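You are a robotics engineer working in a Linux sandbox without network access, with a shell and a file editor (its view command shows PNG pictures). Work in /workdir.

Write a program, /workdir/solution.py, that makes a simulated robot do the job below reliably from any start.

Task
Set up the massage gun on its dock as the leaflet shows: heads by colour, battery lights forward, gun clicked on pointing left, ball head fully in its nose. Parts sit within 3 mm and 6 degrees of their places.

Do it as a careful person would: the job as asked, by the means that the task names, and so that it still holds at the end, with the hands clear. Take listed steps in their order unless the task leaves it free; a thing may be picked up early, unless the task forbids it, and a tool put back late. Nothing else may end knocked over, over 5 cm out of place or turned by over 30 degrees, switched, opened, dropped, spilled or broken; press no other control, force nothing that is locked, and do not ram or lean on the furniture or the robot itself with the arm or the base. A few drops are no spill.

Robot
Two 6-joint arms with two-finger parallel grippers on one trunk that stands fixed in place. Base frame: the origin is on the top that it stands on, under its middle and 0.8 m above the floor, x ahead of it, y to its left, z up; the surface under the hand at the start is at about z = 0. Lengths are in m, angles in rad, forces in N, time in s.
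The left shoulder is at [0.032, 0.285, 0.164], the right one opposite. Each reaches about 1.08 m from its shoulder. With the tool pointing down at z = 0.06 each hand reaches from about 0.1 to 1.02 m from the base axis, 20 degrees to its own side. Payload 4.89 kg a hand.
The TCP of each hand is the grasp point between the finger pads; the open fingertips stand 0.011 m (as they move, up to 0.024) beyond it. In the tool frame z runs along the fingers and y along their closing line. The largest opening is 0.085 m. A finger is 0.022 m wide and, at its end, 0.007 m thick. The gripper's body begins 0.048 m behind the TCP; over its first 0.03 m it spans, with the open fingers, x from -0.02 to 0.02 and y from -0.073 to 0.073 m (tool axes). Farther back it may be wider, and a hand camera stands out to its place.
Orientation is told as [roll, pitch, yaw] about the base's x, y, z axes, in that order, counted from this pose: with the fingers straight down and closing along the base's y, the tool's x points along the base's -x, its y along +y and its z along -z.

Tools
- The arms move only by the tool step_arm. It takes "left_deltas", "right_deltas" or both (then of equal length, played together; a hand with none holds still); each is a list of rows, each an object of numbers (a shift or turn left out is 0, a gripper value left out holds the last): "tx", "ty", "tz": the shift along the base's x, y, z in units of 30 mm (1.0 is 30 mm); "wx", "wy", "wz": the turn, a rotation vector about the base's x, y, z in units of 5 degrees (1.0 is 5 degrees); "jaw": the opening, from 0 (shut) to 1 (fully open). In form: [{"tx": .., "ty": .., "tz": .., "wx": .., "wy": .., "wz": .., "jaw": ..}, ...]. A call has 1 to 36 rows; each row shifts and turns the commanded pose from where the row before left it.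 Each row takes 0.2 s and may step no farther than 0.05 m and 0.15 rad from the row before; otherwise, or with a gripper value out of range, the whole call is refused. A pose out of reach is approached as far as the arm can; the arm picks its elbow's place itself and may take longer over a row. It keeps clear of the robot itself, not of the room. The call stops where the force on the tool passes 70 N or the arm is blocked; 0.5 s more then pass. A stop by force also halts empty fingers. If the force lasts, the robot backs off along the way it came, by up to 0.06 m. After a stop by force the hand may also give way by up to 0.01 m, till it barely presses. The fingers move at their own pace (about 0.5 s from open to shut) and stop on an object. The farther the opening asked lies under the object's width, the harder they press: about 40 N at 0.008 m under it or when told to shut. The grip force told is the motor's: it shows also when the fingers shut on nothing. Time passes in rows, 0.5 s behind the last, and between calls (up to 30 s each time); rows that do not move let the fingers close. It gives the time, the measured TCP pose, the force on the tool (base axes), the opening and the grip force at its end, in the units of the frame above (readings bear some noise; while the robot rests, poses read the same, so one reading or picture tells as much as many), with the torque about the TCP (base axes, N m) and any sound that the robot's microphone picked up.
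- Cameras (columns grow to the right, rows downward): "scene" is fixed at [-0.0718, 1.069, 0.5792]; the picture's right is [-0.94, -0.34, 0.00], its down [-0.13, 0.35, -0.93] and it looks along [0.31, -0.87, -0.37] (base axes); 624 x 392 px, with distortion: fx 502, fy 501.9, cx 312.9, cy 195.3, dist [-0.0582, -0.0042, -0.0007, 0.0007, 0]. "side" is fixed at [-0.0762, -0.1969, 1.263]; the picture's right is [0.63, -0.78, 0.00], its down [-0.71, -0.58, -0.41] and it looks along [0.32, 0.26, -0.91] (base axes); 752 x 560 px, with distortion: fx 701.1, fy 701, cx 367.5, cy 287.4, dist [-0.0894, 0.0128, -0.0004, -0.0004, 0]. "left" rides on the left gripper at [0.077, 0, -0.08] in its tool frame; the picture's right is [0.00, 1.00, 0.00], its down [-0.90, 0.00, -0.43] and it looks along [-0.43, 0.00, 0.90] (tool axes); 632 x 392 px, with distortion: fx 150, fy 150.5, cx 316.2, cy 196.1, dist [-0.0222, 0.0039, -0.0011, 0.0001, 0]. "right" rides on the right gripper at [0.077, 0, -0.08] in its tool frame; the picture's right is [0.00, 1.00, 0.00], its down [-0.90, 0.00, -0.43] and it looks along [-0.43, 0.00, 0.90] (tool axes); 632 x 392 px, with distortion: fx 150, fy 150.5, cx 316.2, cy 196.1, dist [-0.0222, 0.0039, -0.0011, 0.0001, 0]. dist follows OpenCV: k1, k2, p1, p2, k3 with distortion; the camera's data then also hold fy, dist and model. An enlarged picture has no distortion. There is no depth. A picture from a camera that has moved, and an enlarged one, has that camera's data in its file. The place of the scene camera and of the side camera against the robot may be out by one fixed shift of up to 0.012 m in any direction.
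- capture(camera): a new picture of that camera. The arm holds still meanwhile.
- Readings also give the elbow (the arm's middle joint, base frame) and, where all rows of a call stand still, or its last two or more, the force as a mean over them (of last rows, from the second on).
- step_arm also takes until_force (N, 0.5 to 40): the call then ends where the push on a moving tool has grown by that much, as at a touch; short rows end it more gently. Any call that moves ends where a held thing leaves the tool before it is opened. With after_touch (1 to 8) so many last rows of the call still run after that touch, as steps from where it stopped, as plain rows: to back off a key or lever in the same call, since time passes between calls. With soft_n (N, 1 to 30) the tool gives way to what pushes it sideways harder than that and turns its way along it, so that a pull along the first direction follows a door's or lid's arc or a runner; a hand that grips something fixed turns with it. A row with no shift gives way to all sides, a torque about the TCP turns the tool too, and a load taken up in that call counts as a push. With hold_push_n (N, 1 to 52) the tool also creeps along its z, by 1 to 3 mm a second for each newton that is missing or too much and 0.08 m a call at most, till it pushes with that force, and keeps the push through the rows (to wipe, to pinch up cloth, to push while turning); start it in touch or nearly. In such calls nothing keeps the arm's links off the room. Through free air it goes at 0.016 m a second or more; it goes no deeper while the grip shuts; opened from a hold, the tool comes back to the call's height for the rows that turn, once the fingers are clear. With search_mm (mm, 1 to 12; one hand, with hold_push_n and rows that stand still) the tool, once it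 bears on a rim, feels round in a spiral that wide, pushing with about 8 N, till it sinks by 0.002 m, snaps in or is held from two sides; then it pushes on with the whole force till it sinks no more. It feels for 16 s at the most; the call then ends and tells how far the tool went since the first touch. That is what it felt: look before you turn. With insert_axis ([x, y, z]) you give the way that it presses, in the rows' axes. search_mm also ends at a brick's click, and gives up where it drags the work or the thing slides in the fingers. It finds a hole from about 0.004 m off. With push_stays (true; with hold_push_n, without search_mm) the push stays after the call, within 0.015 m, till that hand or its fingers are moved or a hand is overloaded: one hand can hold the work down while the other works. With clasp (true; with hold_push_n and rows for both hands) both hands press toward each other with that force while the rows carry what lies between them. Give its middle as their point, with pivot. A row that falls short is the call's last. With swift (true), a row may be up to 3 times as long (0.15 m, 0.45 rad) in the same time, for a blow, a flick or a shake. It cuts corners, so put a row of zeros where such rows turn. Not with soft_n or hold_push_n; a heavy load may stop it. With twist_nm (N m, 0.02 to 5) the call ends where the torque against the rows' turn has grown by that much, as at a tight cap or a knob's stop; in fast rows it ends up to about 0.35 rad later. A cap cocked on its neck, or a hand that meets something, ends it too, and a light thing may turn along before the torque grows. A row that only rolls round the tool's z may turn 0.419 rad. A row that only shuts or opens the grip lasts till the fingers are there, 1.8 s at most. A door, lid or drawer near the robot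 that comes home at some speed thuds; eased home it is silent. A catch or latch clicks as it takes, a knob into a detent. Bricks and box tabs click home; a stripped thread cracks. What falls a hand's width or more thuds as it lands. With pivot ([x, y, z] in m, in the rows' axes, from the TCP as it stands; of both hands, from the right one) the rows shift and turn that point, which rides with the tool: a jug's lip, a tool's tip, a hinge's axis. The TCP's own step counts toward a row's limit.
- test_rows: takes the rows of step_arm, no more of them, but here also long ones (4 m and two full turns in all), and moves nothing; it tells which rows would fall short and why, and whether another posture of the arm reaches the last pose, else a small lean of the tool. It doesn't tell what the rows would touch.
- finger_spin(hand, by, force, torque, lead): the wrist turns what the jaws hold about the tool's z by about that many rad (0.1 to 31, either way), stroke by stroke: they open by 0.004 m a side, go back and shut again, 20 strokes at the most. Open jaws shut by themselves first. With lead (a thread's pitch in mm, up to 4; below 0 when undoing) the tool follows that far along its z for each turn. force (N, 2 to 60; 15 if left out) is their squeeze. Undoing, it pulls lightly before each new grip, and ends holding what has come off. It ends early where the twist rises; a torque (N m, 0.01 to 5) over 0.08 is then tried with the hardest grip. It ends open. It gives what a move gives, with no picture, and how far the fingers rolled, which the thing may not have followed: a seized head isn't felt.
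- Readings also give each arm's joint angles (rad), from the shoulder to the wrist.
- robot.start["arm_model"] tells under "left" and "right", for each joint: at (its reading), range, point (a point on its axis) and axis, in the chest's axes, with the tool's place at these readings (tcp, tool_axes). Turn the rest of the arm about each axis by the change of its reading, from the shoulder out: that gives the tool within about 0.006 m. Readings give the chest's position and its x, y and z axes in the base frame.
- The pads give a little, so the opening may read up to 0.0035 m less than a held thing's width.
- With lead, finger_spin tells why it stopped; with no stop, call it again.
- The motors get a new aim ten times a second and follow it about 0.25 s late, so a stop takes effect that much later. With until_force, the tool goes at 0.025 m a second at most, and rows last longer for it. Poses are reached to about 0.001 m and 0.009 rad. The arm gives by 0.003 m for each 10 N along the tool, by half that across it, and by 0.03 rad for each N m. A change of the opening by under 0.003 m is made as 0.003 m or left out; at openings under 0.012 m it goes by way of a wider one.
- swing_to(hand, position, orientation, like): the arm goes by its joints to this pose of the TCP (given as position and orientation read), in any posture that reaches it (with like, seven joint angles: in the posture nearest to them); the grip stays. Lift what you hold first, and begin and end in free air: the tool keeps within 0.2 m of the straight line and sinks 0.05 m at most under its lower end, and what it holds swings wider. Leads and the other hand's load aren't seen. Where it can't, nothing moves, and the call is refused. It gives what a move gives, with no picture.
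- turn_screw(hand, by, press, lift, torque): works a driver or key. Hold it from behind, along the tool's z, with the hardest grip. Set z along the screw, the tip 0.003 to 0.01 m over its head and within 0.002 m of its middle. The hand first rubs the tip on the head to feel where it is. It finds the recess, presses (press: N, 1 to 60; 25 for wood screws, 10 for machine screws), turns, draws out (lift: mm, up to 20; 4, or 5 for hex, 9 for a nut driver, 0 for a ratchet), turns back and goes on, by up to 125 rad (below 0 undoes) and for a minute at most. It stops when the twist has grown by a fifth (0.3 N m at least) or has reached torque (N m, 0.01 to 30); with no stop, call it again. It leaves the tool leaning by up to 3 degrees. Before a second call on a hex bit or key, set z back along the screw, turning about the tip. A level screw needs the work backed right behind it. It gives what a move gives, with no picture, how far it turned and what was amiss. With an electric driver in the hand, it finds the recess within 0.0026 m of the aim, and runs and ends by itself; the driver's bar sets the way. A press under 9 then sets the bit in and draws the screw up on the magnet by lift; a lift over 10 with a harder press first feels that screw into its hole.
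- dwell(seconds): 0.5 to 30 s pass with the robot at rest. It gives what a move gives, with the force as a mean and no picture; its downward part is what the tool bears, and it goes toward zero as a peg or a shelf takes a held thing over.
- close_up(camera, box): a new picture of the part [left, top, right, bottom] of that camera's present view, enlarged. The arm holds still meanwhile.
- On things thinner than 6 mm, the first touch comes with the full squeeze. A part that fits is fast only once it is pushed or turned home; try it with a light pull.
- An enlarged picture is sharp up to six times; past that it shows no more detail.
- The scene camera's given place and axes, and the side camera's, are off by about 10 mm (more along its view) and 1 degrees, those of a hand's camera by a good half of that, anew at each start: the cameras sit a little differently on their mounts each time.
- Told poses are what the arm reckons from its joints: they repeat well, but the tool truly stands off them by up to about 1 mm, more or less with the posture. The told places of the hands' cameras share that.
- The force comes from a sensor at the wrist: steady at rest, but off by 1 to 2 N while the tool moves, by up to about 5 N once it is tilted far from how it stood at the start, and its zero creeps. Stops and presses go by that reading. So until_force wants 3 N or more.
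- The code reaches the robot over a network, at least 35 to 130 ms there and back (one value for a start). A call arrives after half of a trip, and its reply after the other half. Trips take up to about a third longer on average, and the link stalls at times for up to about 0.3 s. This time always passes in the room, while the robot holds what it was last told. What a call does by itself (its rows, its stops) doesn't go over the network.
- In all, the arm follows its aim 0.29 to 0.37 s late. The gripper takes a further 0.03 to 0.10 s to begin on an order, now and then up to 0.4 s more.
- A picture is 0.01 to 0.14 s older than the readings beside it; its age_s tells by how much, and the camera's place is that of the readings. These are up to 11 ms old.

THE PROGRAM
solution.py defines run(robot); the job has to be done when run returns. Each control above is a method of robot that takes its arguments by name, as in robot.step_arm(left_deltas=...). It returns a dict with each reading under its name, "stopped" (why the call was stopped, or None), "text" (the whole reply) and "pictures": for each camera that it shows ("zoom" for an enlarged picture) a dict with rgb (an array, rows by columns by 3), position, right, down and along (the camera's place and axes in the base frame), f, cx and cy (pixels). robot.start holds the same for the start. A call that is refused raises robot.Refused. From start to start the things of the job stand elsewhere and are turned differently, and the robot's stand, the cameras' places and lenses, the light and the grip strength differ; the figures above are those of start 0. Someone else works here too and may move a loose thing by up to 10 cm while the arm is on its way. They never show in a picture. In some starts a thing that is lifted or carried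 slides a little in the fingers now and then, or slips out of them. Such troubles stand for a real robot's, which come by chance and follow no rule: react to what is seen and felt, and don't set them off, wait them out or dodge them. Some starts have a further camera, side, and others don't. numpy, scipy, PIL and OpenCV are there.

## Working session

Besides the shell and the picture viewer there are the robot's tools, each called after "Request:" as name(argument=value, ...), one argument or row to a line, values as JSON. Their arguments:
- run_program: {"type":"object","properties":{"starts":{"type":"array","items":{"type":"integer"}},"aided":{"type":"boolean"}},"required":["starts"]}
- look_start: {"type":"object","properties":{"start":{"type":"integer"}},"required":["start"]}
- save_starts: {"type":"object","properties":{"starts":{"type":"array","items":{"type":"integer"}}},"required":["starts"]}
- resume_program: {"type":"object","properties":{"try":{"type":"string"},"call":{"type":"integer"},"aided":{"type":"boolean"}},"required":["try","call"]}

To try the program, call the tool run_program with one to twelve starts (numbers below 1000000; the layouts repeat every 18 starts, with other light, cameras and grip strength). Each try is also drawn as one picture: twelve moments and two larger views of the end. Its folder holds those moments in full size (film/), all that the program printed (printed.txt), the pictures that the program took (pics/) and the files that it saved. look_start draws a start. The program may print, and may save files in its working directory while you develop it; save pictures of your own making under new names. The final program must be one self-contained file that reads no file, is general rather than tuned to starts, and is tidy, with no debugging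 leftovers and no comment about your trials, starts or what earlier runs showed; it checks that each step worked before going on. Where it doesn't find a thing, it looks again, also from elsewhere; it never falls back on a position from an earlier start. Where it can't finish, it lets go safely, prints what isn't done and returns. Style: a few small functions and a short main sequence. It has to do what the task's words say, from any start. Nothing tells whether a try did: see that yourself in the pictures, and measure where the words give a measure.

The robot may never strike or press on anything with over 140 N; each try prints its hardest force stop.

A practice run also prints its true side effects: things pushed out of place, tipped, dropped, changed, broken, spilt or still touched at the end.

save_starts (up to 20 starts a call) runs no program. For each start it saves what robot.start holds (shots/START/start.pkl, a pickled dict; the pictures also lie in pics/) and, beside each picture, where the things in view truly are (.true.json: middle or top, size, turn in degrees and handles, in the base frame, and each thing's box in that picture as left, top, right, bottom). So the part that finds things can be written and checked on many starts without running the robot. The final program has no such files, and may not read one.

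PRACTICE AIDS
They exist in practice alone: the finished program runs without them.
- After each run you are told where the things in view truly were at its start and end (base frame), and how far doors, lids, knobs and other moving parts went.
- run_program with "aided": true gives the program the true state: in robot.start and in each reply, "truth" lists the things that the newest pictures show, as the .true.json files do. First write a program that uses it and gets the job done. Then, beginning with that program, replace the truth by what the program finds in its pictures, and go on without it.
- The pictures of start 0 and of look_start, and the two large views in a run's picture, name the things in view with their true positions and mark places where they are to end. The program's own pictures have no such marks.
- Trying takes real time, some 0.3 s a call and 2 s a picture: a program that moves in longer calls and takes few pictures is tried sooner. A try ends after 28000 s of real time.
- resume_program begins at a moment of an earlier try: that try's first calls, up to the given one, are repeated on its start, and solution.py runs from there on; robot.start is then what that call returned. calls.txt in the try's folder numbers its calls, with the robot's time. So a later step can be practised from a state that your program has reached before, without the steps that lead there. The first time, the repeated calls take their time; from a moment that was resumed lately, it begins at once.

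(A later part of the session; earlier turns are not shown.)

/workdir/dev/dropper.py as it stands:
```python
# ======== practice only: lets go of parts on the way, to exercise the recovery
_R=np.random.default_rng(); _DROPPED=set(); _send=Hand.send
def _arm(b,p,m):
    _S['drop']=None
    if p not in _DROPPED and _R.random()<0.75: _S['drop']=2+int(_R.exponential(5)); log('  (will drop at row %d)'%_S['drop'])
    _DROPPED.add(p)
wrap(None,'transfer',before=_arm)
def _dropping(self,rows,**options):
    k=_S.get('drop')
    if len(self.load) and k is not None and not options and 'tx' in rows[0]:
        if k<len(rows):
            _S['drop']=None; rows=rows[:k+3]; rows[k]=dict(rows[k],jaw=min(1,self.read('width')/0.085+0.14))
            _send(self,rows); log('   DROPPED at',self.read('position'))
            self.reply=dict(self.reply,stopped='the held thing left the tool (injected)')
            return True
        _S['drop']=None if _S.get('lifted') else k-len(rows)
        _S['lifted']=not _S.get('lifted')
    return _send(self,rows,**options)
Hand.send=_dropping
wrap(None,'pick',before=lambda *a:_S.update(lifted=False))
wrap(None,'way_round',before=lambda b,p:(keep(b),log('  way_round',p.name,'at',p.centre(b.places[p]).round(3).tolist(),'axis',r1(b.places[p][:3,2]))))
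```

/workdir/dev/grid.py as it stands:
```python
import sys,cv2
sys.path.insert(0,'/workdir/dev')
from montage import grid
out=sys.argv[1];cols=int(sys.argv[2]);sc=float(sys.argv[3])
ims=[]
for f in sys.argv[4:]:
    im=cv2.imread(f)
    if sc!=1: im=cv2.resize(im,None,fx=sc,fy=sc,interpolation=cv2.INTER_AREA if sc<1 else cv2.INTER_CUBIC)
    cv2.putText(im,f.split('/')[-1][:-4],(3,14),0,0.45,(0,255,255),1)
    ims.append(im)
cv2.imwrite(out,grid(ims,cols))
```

Request:
run_program(
  starts=[432,435,438,442],
  aided=true,
)

```text
start 432: the program ran to its end; ended at 931 s after 369 calls; force stops 0; side effects: none; picture: runs/031_start432/film.png
truly, at the start (base frame, m): flat massage head middle [0.395, 0.022, 0.037], turned -90.0 degrees; bullet massage head middle [0.395, 0.188, 0.047], turned -90.0 degrees; fork massage head middle [0.395, -0.088, 0.047], turned -90.0 degrees; wedge massage head middle [0.395, 0.132, 0.046], turned -90.0 degrees; cushion massage head middle [0.395, -0.033, 0.041], turned -90.0 degrees; spiked massage head middle [0.395, 0.077, 0.041], turned -90.0 degrees; battery pack middle [0.34, 0.255, 0.059], turned 38.0 degrees; ball massage head middle [0.25, 0.281, 0.029], turned -90.0 degrees; massage gun middle [0.278, -0.182, 0.053], turned 0.0 degrees; mat spray trigger middle [0.41, -0.319, 0.18], turned to -0.0 degrees (shut 0.0, open 20.0); foam roller middle [0.58, -0.36, 0.165], turned 0.0 degrees; mat spray middle [0.44, -0.315, 0.112], turned 8.0 degrees; massage gun leaflet middle [0.568, 0.05, 0.133], turned -90.0 degrees; yoga block middle [0.572, 0.488, 0.038], turned 84.0 degrees; sponge middle [0.325, -0.325, 0.016]; massage gun work board middle [0.32, 0.05, 0.016], turned -90.0 degrees
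truly, at the end (base frame, m): flat massage head middle [0.294, 0.062, 0.049], turned -92.0 degrees; bullet massage head middle [0.294, 0.005, 0.059], turned -95.0 degrees; fork massage head middle [0.294, -0.052, 0.059], turned -90.0 degrees; wedge massage head middle [0.236, 0.062, 0.058], turned -90.0 degrees; cushion massage head middle [0.236, 0.004, 0.053], turned 73.0 degrees; spiked massage head middle [0.351, 0.018, 0.023], turned -149.0 degrees; battery pack middle [0.354, 0.172, 0.029], turned -2.0 degrees; ball massage head middle [0.25, 0.281, 0.029], turned -95.0 degrees; massage gun middle [0.341, -0.189, 0.053], turned -60.0 degrees; massage ball middle [0.532, -0.572, 0.038], turned 0.0 degrees; foam roller middle [0.58, -0.36, 0.165], turned 0.0 degrees; mat spray trigger middle [0.41, -0.319, 0.18], turned to -0.0 degrees (shut 0.0, open 20.0); massage ball middle [0.532, -0.508, 0.038], turned 0.0 degrees; massage ball middle [0.587, -0.54, 0.038], turned 0.0 degrees; ball bowl middle [0.55, -0.54, 0.028], turned 0.0 degrees; yoga block middle [0.572, 0.488, 0.038], turned 84.0 degrees
truly, parts that move: mat spray trigger turns from 0 (shut) to 20 (open) degrees: -0 at the start, -0 to -0 on the way, -0 at the end; add key slides from 0 (shut) to 2 (open) mm: -0 at the start, -0 to -0 on the way, -0 at the end; start key slides from 0 (shut) to 2 (open) mm: -0 at the start, -0 to -0 on the way, -0 at the end; clear key slides from 0 (shut) to 2 (open) mm: -0 at the start, -0 to -0 on the way, -0 at the end
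tery
spiked head: the fingers cannot get at the spiked head
spiked head: the fingers cannot get at the spiked head
spiked head: the fingers cannot get at the spiked head
spiked head: the fingers cannot get at the spiked head
spiked head: the fingers cannot get at the spiked head
spiked head: the fingers cannot get at the spiked head
spiked head: the fingers cannot get at the spiked head
spiked head: the fingers cannot get at the spiked head
spiked head: the fingers cannot get at the spiked head
spiked head: the fingers cannot get at the spiked head
spiked head: the fingers cannot get at the spiked head
spiked head: the fingers cannot get at the spiked head
spiked head: the fingers cannot get at the spiked head
spiked head: the fingers cannot get at the spiked head
spiked head: the fingers cannot get at the spiked head
spiked head: the fingers cannot get at the spiked head
spiked head: the fingers cannot get at the spiked head
spiked head: the fingers cannot get at the spiked head
spiked head: the fingers cannot get at the spiked head
spiked head: the fingers cannot get at the spiked head
spiked head: the fingers cannot get at the spiked head
spiked head: the fingers cannot get at the spiked head
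spiked head: the fingers cannot get at the spiked head
spiked head: the fingers cannot get at the spiked head
battery: the fingers cannot get at the battery
battery: the fingers cannot get at the battery
battery: the fingers cannot get at the battery
battery: the fingers cannot get at the battery
battery: the fingers cannot get at the battery
battery: the fingers cannot get at the battery
battery: the fingers cannot get at the battery
battery: the fingers cannot get at the battery
battery: the fingers cannot get at the battery
battery: the fingers cannot get at the battery
battery: the fingers cannot get at the battery
battery: the fingers cannot get at the battery
battery: the fingers cannot get at the battery
battery: the fingers cannot get at the battery
battery: the fingers cannot get at the battery
battery: the fingers cannot get at the battery
battery: the fingers cannot get at the battery
battery: the fingers cannot get at the battery
battery: the fingers cannot get at the battery
battery: the fingers cannot get at the battery
battery: the fingers cannot get at the battery
battery: the fingers cannot get at the battery
battery: the fingers cannot get at the battery
battery: the fingers cannot get at the battery
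Not done: spiked head, battery, gun, ball head

start 435: the program ran to its end; ended at 955 s after 464 calls; force stops 0; side effects: none; picture: runs/031_start435/film.png
truly, at the start (base frame, m): flat massage head middle [0.395, -0.128, 0.037], turned -90.0 degrees; bullet massage head middle [0.323, 0.067, 0.043], turned 108.0 degrees; fork massage head middle [0.395, -0.238, 0.047], turned -90.0 degrees; wedge massage head middle [0.437, 0.011, 0.042], turned 87.0 degrees; cushion massage head middle [0.395, -0.183, 0.041], turned -90.0 degrees; spiked massage head middle [0.44, -0.078, 0.037], turned -96.0 degrees; battery pack middle [0.395, 0.149, 0.059], turned -166.0 degrees; ball massage head middle [0.25, 0.131, 0.029], turned -90.0 degrees; massage gun middle [0.278, -0.332, 0.053], turned 0.0 degrees; mat spray trigger middle [0.41, -0.469, 0.18], turned to -0.0 degrees (shut 0.0, open 20.0); mat spray middle [0.44, -0.465, 0.112], turned 8.0 degrees; foam roller middle [0.58, -0.51, 0.165], turned 0.0 degrees; sponge middle [0.325, -0.475, 0.016]; add key middle [0.231, -0.455, 0.059], slid to -0.0 (shut 0.0, open 0.002); start key middle [0.231, -0.495, 0.059], slid to -0.0 (shut 0.0, open 0.002); clear key middle [0.231, -0.535, 0.059], slid to -0.0 (shut 0.0, open 0.002)
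truly, at the end (base frame, m): flat massage head middle [0.295, -0.088, 0.049], turned -77.0 degrees; bullet massage head middle [0.294, -0.145, 0.059], turned 151.0 degrees; fork massage head middle [0.294, -0.202, 0.059], turned -90.0 degrees; wedge massage head middle [0.236, -0.088, 0.058], turned 90.0 degrees; cushion massage head middle [0.236, -0.145, 0.053], turned -92.0 degrees; spiked massage head middle [0.236, -0.202, 0.053], turned -90.0 degrees; battery pack middle [0.266, -0.012, 0.065], turned -90.0 degrees; ball massage head middle [0.265, 0.079, 0.159], turned 179.0 degrees; massage gun middle [0.266, 0.0, 0.141], turned -90.0 degrees; mat spray trigger middle [0.41, -0.469, 0.18], turned to -0.0 degrees (shut 0.0, open 20.0); foam roller middle [0.58, -0.51, 0.165], turned 0.0 degrees; mat spray middle [0.44, -0.465, 0.112], turned 8.0 degrees; massage ball middle [0.532, -0.658, 0.038], turned 0.0 degrees; massage ball middle [0.532, -0.722, 0.038], turned 0.0 degrees; massage ball middle [0.587, -0.69, 0.038], turned 0.0 degrees; stretch strap middle [0.381, -0.649, 0.02], its own corners [[0.217, -0.627, 0.002], [0.411, -0.67, 0.001], [0.411, -0.67, 0.041], [0.215, -0.587, 0.002]], 20% lying open
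truly, parts that move: mat spray trigger turns from 0 (shut) to 20 (open) degrees: -0 at the start, -0 to -0 on the way, -0 at the end; add key slides from 0 (shut) to 2 (open) mm: -0 at the start, -0 to -0 on the way, -0 at the end; start key slides from 0 (shut) to 2 (open) mm: -0 at the start, -0 to -0 on the way, -0 at the end; clear key slides from 0 (shut) to 2 (open) mm: -0 at the start, -0 to -0 on the way, -0 at the end
bullet head: the right hand was stopped: the held thing left the tool (injected)
flat head: the left hand was stopped: the held thing left the tool (injected)
cushion head: the right hand was stopped: the held thing left the tool (injected)
wedge head: the right hand was stopped: the held thing left the tool (injected)
gun: the right hand was stopped: the held thing left the tool (injected)
ball head: the left hand was stopped: the held thing left the tool (injected)
The massage gun is set up.

start 438: the program ran to its end; ended at 893 s after 403 calls; force stops 0; side effects: none; picture: runs/031_start438/film.png
truly, at the start (base frame, m): flat massage head middle [0.395, -0.178, 0.037], turned -90.0 degrees; bullet massage head middle [0.35, 0.056, 0.021], turned 45.0 degrees; fork massage head middle [0.328, -0.317, 0.043], turned 154.0 degrees; wedge massage head middle [0.442, -0.019, 0.042], turned 6.0 degrees; cushion massage head middle [0.361, -0.253, 0.037], turned -160.0 degrees; spiked massage head middle [0.395, -0.123, 0.041], turned -90.0 degrees; battery pack middle [0.452, 0.116, 0.059], turned -33.0 degrees; ball massage head middle [0.25, 0.081, 0.029], turned -90.0 degrees; massage gun middle [0.278, -0.382, 0.053], turned 0.0 degrees; mat spray trigger middle [0.41, -0.519, 0.18], turned to -0.0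 degrees (shut 0.0, open 20.0); mat spray middle [0.44, -0.515, 0.112], turned 8.0 degrees; massage gun leaflet middle [0.568, -0.15, 0.133], turned -90.0 degrees; foam roller middle [0.58, -0.56, 0.165], turned 0.0 degrees; start key middle [0.231, -0.545, 0.059], slid to -0.0 (shut 0.0, open 0.002); add key middle [0.231, -0.505, 0.059], slid to -0.0 (shut 0.0, open 0.002); clear key middle [0.231, -0.585, 0.059], slid to -0.0 (shut 0.0, open 0.002)
truly, at the end (base frame, m): flat massage head middle [0.294, -0.138, 0.049], turned -114.0 degrees; bullet massage head middle [0.294, -0.194, 0.059], turned 69.0 degrees; fork massage head middle [0.294, -0.252, 0.059], turned -90.0 degrees; wedge massage head middle [0.236, -0.138, 0.058], turned 91.0 degrees; cushion massage head middle [0.236, -0.195, 0.053], turned 177.0 degrees; spiked massage head middle [0.236, -0.252, 0.053], turned 126.0 degrees; battery pack middle [0.266, -0.062, 0.065], turned -90.0 degrees; ball massage head middle [0.348, 0.173, 0.015], turned -31.0 degrees; massage gun middle [0.266, -0.05, 0.141], turned -90.0 degrees; mat spray trigger middle [0.41, -0.519, 0.18], turned to -0.0 degrees (shut 0.0, open 20.0); foam roller middle [0.58, -0.56, 0.165], turned 0.0 degrees; mat spray middle [0.44, -0.515, 0.112], turned 8.0 degrees; massage ball middle [0.532, -0.708, 0.038], turned 0.0 degrees; stretch strap middle [0.381, -0.699, 0.019], its own corners [[0.218, -0.665, 0.002], [0.411, -0.72, 0.001], [0.411, -0.72, 0.041], [0.218, -0.625, 0.002]], 21% lying open; massage ball middle [0.532, -0.772, 0.038], turned 0.0 degrees; massage ball middle [0.587, -0.74, 0.038], turned 0.0 degrees
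truly, parts that move: mat spray trigger turns from 0 (shut) to 20 (open) degrees: -0 at the start, -0 to -0 on the way, -0 at the end; start key slides from 0 (shut) to 2 (open) mm: -0 at the start, -0 to -0 on the way, -0 at the end; add key slides from 0 (shut) to 2 (open) mm: -0 at the start, -0 to -0 on the way, -0 at the end; clear key slides from 0 (shut) to 2 (open) mm: -0 at the start, -0 to -0 on the way, -0 at the end
d was stopped: the held thing left the tool (injected)
ball head: the right hand was stopped: the held thing left the tool (injected)
ball head: the fingers cannot get at the ball head
ball head: the fingers cannot get at the ball head
ball head: the fingers cannot get at the ball head
ball head: the fingers cannot get at the ball head
ball head: the fingers cannot get at the ball head
ball head: the fingers cannot get at the ball head
ball head: the fingers cannot get at the ball head
ball head: the fingers cannot get at the ball head
ball head: the fingers cannot get at the ball head
ball head: the fingers cannot get at the ball head
ball head: the fingers cannot get at the ball head
ball head: the fingers cannot get at the ball head
ball head: the fingers cannot get at the ball head
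ball head: the fingers cannot get at the ball head
ball head: the fingers cannot get at the ball head
ball head: the fingers cannot get at the ball head
ball head: the fingers cannot get at the ball head
ball head: the fingers cannot get at the ball head
ball head: the fingers cannot get at the ball head
ball head: the fingers cannot get at the ball head
ball head: the fingers cannot get at the ball head
ball head: the fingers cannot get at the ball head
ball head: the fingers cannot get at the ball head
ball head: the fingers cannot get at the ball head
ball head: the fingers cannot get at the ball head
ball head: the fingers cannot get at the ball head
ball head: the fingers cannot get at the ball head
ball head: the fingers cannot get at the ball head
ball head: the fingers cannot get at the ball head
ball head: the fingers cannot get at the ball head
ball head: the fingers cannot get at the ball head
ball head: the fingers cannot get at the ball head
ball head: the fingers cannot get at the ball head
ball head: the fingers cannot get at the ball head
ball head: the fingers cannot get at the ball head
ball head: the fingers cannot get at the ball head
ball head: the fingers cannot get at the ball head
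ball head: the fingers cannot get at the ball head
ball head: the fingers cannot get at the ball head
ball head: the fingers cannot get at the ball head
ball head: the fingers cannot get at the ball head
ball head: the fingers cannot get at the ball head
ball head: the fingers cannot get at the ball head
ball head: the fingers cannot get at the ball head
ball head: the fingers cannot get at the ball head
ball head: the fingers cannot get at the ball head
Not done: ball head

start 442: the program ran to its end; ended at 720 s after 306 calls; force stops 0; side effects: none; picture: runs/031_start442/film.png
truly, at the start (base frame, m): flat massage head middle [0.395, 0.022, 0.037], turned -90.0 degrees; bullet massage head middle [0.433, 0.213, 0.043], turned 136.0 degrees; fork massage head middle [0.395, -0.088, 0.047], turned -90.0 degrees; wedge massage head middle [0.395, 0.132, 0.046], turned -90.0 degrees; cushion massage head middle [0.395, -0.033, 0.041], turned -90.0 degrees; spiked massage head middle [0.395, 0.077, 0.041], turned -90.0 degrees; battery pack middle [0.315, 0.243, 0.059], turned -32.0 degrees; ball massage head middle [0.25, 0.281, 0.029], turned -90.0 degrees; massage gun middle [0.278, -0.182, 0.053], turned 0.0 degrees; foam roller middle [0.58, -0.36, 0.165], turned 0.0 degrees; mat spray trigger middle [0.41, -0.319, 0.18], turned to -0.0 degrees (shut 0.0, open 20.0); yoga block middle [0.572, 0.488, 0.038], turned 84.0 degrees; mat spray middle [0.44, -0.315, 0.112], turned 8.0 degrees; massage gun leaflet middle [0.568, 0.05, 0.133], turned -90.0 degrees; yoga block middle [0.315, 0.485, 0.038], turned -9.0 degrees; massage ball middle [0.532, -0.508, 0.038], turned 0.0 degrees
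truly, at the end (base frame, m): flat massage head middle [0.294, 0.062, 0.049], turned -86.0 degrees; bullet massage head middle [0.294, 0.005, 0.059], turned 131.0 degrees; fork massage head middle [0.294, -0.051, 0.059], turned -87.0 degrees; wedge massage head middle [0.236, 0.062, 0.058], turned -90.0 degrees; cushion massage head middle [0.236, 0.005, 0.053], turned -100.0 degrees; spiked massage head middle [0.236, -0.052, 0.053], turned -90.0 degrees; battery pack middle [0.265, 0.138, 0.065], turned -90.0 degrees; ball massage head middle [0.25, 0.281, 0.029], turned -90.0 degrees; massage gun middle [0.296, -0.103, 0.057], turned 0.0 degrees; foam roller middle [0.58, -0.36, 0.165], turned 0.0 degrees; massage ball middle [0.532, -0.572, 0.038], turned 0.0 degrees; mat spray trigger middle [0.41, -0.319, 0.18], turned to -0.0 degrees (shut 0.0, open 20.0); massage ball middle [0.532, -0.508, 0.038], turned 0.0 degrees; massage ball middle [0.587, -0.54, 0.038], turned 0.0 degrees; ball bowl middle [0.55, -0.54, 0.028], turned 0.0 degrees; yoga block middle [0.572, 0.488, 0.038], turned 84.0 degrees
truly, parts that move: mat spray trigger turns from 0 (shut) to 20 (open) degrees: -0 at the start, -0 to -0 on the way, -0 at the end; add key slides from 0 (shut) to 2 (open) mm: -0 at the start, -0 to -0 on the way, -0 at the end; start key slides from 0 (shut) to 2 (open) mm: -0 at the start, -0 to -0 on the way, -0 at the end; clear key slides from 0 (shut) to 2 (open) mm: -0 at the start, -0 to -0 on the way, -0 at the end
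bullet head: the right hand was stopped: the held thing left the tool (injected)
spiked head: the left hand was stopped: the held thing left the tool (injected)
battery: the left hand was stopped: the held thing left the tool (injected)
gun: the left hand was stopped: the held thing left the tool (injected)
gun: the fingers cannot get at the gun
gun: the fingers cannot get at the gun
gun: the fingers cannot get at the gun
gun: the fingers cannot get at the gun
gun: the fingers cannot get at the gun
gun: the fingers cannot get at the gun
gun: the fingers cannot get at the gun
gun: the fingers cannot get at the gun
gun: the fingers cannot get at the gun
gun: the fingers cannot get at the gun
gun: the fingers cannot get at the gun
gun: the fingers cannot get at the gun
gun: the fingers cannot get at the gun
gun: the fingers cannot get at the gun
gun: the fingers cannot get at the gun
gun: the fingers cannot get at the gun
gun: the fingers cannot get at the gun
gun: the fingers cannot get at the gun
gun: the fingers cannot get at the gun
gun: the fingers cannot get at the gun
gun: the fingers cannot get at the gun
gun: the fingers cannot get at the gun
gun: the fingers cannot get at the gun
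gun: the fingers cannot get at the gun
gun: the fingers cannot get at the gun
gun: the fingers cannot get at the gun
gun: the fingers cannot get at the gun
gun: the fingers cannot get at the gun
gun: the fingers cannot get at the gun
gun: the fingers cannot get at the gun
gun: the fingers cannot get at the gun
gun: the fingers cannot get at the gun
gun: the fingers cannot get at the gun
gun: the fingers cannot get at the gun
gun: the fingers cannot get at the gun
gun: the fingers cannot get at the gun
gun: the fingers cannot get at the gun
gun: the fingers cannot get at the gun
gun: the fingers cannot get at the gun
gun: the fingers cannot get at the gun
gun: the fingers cannot get at the gun
gun: the fingers cannot get at the gun
gun: the fingers cannot get at the gun
gun: the fingers cannot get at the gun
gun: the fingers cannot get at the gun
gun: the fingers cannot get at the gun
Not done: gun, ball head
```

```bash
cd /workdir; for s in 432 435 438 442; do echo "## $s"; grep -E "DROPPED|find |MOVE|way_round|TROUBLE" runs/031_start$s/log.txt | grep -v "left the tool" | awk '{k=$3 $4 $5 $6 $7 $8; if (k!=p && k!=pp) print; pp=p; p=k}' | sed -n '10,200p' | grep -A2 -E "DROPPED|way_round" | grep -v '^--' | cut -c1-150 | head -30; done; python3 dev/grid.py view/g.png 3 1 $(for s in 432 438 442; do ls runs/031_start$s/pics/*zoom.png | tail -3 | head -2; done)
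```

```text
## 432
[55 216s]    DROPPED at [0.3955, -0.0855, 0.1928]
[65 240s]   find fork head 4 merit 0.85 err [-0.2, 1.2, -0.4] tilt 13.3/14 dyaw 0.3 at [0.389, -0.087, 0.053]
[65 241s] == MOVE fork head right cost 4.0 w 17 lean 13/0 from [0.389, -0.087, 0.053] to [0.294, -0.05, 0.058] cam [-0.0, 1.0, -0.0]
[98 326s]    DROPPED at [0.3611, 0.1284, 0.1893]
[109 354s]   find bullet head 4 merit 0.77 err [-0.6, 0.3, -1.3] tilt 0.0/0 at [0.394, 0.188, 0.046]
[109 355s] == MOVE bullet head left cost 1.3 w 26 lean 0/0 from [0.394, 0.188, 0.046] to [0.294, 0.007, 0.059] cam [-0.7, 0.7, 0.0]
[160 488s]    DROPPED at [0.2872, -0.0081, 0.1942]
[170 511s]   find spiked head 4 merit 0.70 err [-0.6, 0.1, -0.9] tilt 76.0/76 dyaw 25.1 at [0.358, 0.014, 0.022]
[170 513s]   way_round spiked head at [0.358, 0.014, 0.022] axis [-0.3, -0.9, 0.2]
[170 515s] == MOVE cushion head left cost 8.6 w 34 lean 45/45 from [0.394, -0.032, 0.041] to [0.39, -0.188, 0.026] cam [-0.4, -0.6, 0.7]
[179 542s]    DROPPED at [0.3914, -0.0318, 0.1846]
[189 565s]   find cushion head 4 merit 0.75 err [-0.6, 0.6, -0.3] tilt 110.2/110 at [0.353, -0.044, 0.031]
[189 567s]   way_round spiked head at [0.358, 0.014, 0.022] axis [-0.3, -0.9, 0.2]
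[189 568s] == MOVE cushion head left cost 12.0 w 34 lean 29/30 from [0.353, -0.044, 0.031] to [0.39, -0.153, 0.026] cam [0.4, 0.8, -0.5]
[194 585s] !! TROUBLE in pick : something near the cushion head has moved
[203 611s]   way_round spiked head at [0.349, 0.018, 0.022] axis [-0.4, -0.9, 0.2]
[203 613s] == MOVE cushion head left cost 13.1 w 34 lean 29/30 from [0.354, -0.045, 0.031] to [0.389, 0.292, 0.026] cam [-0.9, -0.0, 0.5]
[225 681s]   find cushion head 4 merit 0.76 err [-0.1, 0.3, -0.8] tilt 74.5/75 at [0.393, 0.293, 0.023]
[225 683s]   way_round spiked head at [0.349, 0.018, 0.022] axis [-0.4, -0.9, 0.2]
[225 685s] == MOVE gun left cost 0.7 w 48 lean 0/0 from [0.278, -0.181, 0.053] to [0.34, -0.188, 0.053] cam [-0.5, 0.9, 0.0]
[251 759s]   find gun 4 merit 0.78 err [-0.1, 1.5, -0.5] tilt 0.0/0 dyaw 0.4 at [0.341, -0.188, 0.053]
[251 760s]   way_round spiked head at [0.349, 0.018, 0.022] axis [-0.4, -0.9, 0.2]
[251 762s] !! TROUBLE in way_round : the fingers cannot get at the spiked head
[251 767s] == MOVE cushion head right cost 19.7 w 34 lean 16/0 from [0.393, 0.293, 0.023] to [0.25, -0.188, 0.026] cam [0.5, -0.9, 0.0]
[275 847s]   find cushion head 4 merit 0.76 err [0.9, 1.0, -0.8] tilt 73.7/75 at [0.252, -0.192, 0.023]
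[303 931s]    DROPPED at [0.363, 0.1206, 0.1907]
[313 949s]   find wedge head 4 merit 0.65 err [-0.1, 2.0, -1.1] tilt 17.3/18 dyaw -0.3 at [0.395, 0.126, 0.053]
[313 950s] == MOVE wedge head right cost 5.0 w 32 lean 17/0 from [0.395, 0.126, 0.053] to [0.236, 0.064, 0.058] cam [1.0, 0.0, -0.0]
[334 1010s]   way_round spiked head at [0.349, 0.018, 0.022] axis [-0.4, -0.9, 0.2]
[334 1012s] !! TROUBLE in way_round : the fingers cannot get at the spiked head
## 435
[75 284s]    DROPPED at [0.3035, -0.0836, 0.1933]
[85 306s]   find bullet head 4 merit 0.81 err [1.8, -0.6, -1.0] tilt 89.4/90 at [0.275, 0.011, 0.055]
[85 307s] == MOVE bullet head left cost 14.9 w 26 lean 29/60 from [0.275, 0.011, 0.055] to [0.295, -0.145, 0.059] cam [-0.4, -0.2, 0.9]
[117 404s]    DROPPED at [0.3432, -0.1075, 0.1925]
[127 424s]   find flat head 4 merit 0.81 err [-0.9, 0.5, -1.0] tilt 0.0/0 at [0.395, -0.126, 0.036]
[127 426s] == MOVE flat head left cost 1.4 w 34 lean 0/0 from [0.395, -0.126, 0.036] to [0.293, -0.088, 0.049] cam [0.3, 1.0, 0.0]
[176 564s]    DROPPED at [0.3646, -0.1752, 0.1894]
[186 581s]   find cushion head 4 merit 0.79 err [1.2, -0.5, -0.9] tilt 73.7/75 at [0.396, -0.188, 0.045]
[186 581s] == MOVE cushion head right cost 7.2 w 34 lean 29/45 from [0.396, -0.188, 0.045] to [0.237, -0.145, 0.053] cam [-0.2, 0.7, -0.7]
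[239 704s]    DROPPED at [0.4379, 0.0111, 0.1786]
[249 724s]   find wedge head 4 merit 0.64 err [1.4, -0.5, 0.1] tilt 88.9/90 dyaw -43.3 at [0.444, -0.021, 0.025]
[249 726s] == MOVE wedge head right cost 22.4 w 23 lean 3/0 from [0.444, -0.021, 0.025] to [0.341, 0.105, 0.025] cam [1.0, -0.0, 0.0]
[328 955s]    DROPPED at [0.2866, -0.282, 0.2057]
[338 973s]   find gun 4 merit 0.58 err [-1.3, -0.8, 2.7] tilt 98.5/88 dyaw -0.6 at [0.267, -0.396, 0.033]
[338 976s] == MOVE gun right cost 27.5 w 35 lean 53/60 from [0.267, -0.396, 0.033] to [0.391, 0.14, 0.033] cam [-0.2, 0.4, 0.9]
[419 1243s]    DROPPED at [0.2642, 0.1212, 0.2673]
[430 1273s]   find ball head 4 merit 0.74 err [0.5, 0.6, 0.1] tilt 76.5/77 at [0.228, 0.24, 0.015]
[430 1273s] == MOVE ball head left cost 4.8 w 36 lean 16/30 from [0.228, 0.24, 0.015] to [0.265, 0.078, 0.162] cam [-0.0, -0.9, 0.5]
## 438
[53 196s]    DROPPED at [0.328, -0.3178, 0.1815]
[63 220s]   find fork head 4 merit 0.80 err [-0.0, -1.4, -0.1] tilt 0.0/0 dyaw -0.0 at [0.329, -0.318, 0.043]
[63 221s] == MOVE fork head right cost 4.5 w 17 lean 0/0 from [0.329, -0.318, 0.043] to [0.294, -0.253, 0.058] cam [-0.0, -1.0, 0.0]
[91 304s]    DROPPED at [0.339, 0.0543, 0.1602]
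[101 322s]   find bullet head 4 merit 0.79 err [0.6, -2.2, -0.6] tilt 89.3/90 at [0.35, 0.054, 0.021]
[101 323s] == MOVE bullet head left cost 12.6 w 26 lean 29/60 from [0.35, 0.054, 0.021] to [0.294, -0.196, 0.059] cam [-0.3, -0.4, 0.9]
[157 477s]    DROPPED at [0.3424, -0.1671, 0.1903]
[167 499s]   find spiked head 4 merit 0.74 err [-0.4, -2.1, -0.7] tilt 74.4/75 dyaw 11.0 at [0.387, -0.111, 0.044]
[167 499s] == MOVE spiked head right cost 6.7 w 32 lean 46/30 from [0.387, -0.111, 0.044] to [0.236, -0.254, 0.052] cam [-0.6, 0.6, -0.5]
[197 584s]    DROPPED at [0.3113, -0.2308, 0.1903]
[207 604s]   find cushion head 4 merit 0.78 err [-0.0, -1.6, -0.6] tilt 0.0/0 at [0.362, -0.255, 0.036]
[207 605s] == MOVE cushion head right cost 1.9 w 34 lean 0/0 from [0.362, -0.255, 0.036] to [0.236, -0.197, 0.053] cam [-0.7, 0.7, -0.0]
[237 685s]    DROPPED at [0.4267, -0.0296, 0.1847]
[247 704s]   find wedge head 4 merit 0.68 err [-0.3, -1.3, -0.9] tilt 0.0/0 dyaw -0.3 at [0.442, -0.021, 0.041]
[247 705s] == MOVE wedge head right cost 4.1 w 23 lean 0/0 from [0.442, -0.021, 0.041] to [0.236, -0.14, 0.058] cam [0.0, -1.0, 0.0]
[279 793s]    DROPPED at [0.452, 0.1154, 0.2146]
[289 813s]   find battery 4 merit 0.81 err [0.3, -1.6, -0.6] tilt 0.0/0 dyaw -0.4 at [0.453, 0.114, 0.058]
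[289 814s] == MOVE battery left cost 2.0 w 36 lean 0/0 from [0.453, 0.114, 0.058] to [0.266, -0.064, 0.065] cam [-1.0, 0.0, 0.0]
[323 905s]    DROPPED at [0.3086, -0.3259, 0.1824]
[333 928s]   find gun 4 merit 0.84 err [-0.5, -1.1, -0.0] tilt 0.0/0 dyaw -0.3 at [0.278, -0.383, 0.053]
[333 929s] == MOVE gun right cost 2.3 w 48 lean 0/0 from [0.278, -0.383, 0.053] to [0.266, -0.051, 0.141] cam [-0.0, -1.0, 0.0]
[380 1066s]    DROPPED at [0.2661, 0.0712, 0.1752]
[390 1084s]   find ball head 4 merit 0.79 err [0.6, -1.3, -0.5] tilt 76.1/77 at [0.349, 0.172, 0.015]
[390 1090s]   way_round ball head at [0.349, 0.172, 0.015] axis [-1.0, -0.1, 0.2]
[390 1091s] !! TROUBLE in way_round : the fingers cannot get at the ball head
## 442
[76 278s]    DROPPED at [0.3102, 0.0308, 0.196]
[87 309s]   find bullet head 4 merit 0.70 err [-0.8, 0.6, -0.7] tilt 0.0/0 at [0.361, 0.108, 0.042]
[87 310s] == MOVE bullet head left cost 2.8 w 26 lean 0/0 from [0.361, 0.108, 0.042] to [0.293, 0.006, 0.059] cam [-0.7, 0.7, 0.0]
[135 448s]    DROPPED at [0.3422, 0.0349, 0.1906]
[145 470s]   find spiked head 4 merit 0.79 err [-0.1, -0.1, -1.6] tilt 0.0/0 dyaw -0.5 at [0.395, 0.078, 0.039]
[145 471s] == MOVE spiked head left cost 1.5 w 32 lean 0/0 from [0.395, 0.078, 0.039] to [0.236, -0.052, 0.053] cam [0.5, 0.9, 0.0]
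[215 651s]    DROPPED at [0.3154, 0.2445, 0.2148]
[225 678s]   find battery 4 merit 0.79 err [-0.1, -0.1, -0.4] tilt 0.0/0 dyaw -0.9 at [0.315, 0.244, 0.059]
[225 679s] == MOVE battery left cost 1.4 w 36 lean 0/0 from [0.315, 0.244, 0.059] to [0.265, 0.139, 0.066] cam [1.0, 0.0, -0.0]
[282 831s]    DROPPED at [0.2981, -0.0646, 0.1925]
[293 865s]   find gun 4 merit 0.67 err [-2.2, 8.9, -1.5] tilt 0.0/22 dyaw -0.0 at [0.294, -0.094, 0.055]
[293 870s]   way_round gun at [0.294, -0.094, 0.055] axis [0.0, 0.0, 1.0]
[293 871s] !! TROUBLE in way_round : the fingers cannot get at the gun
```

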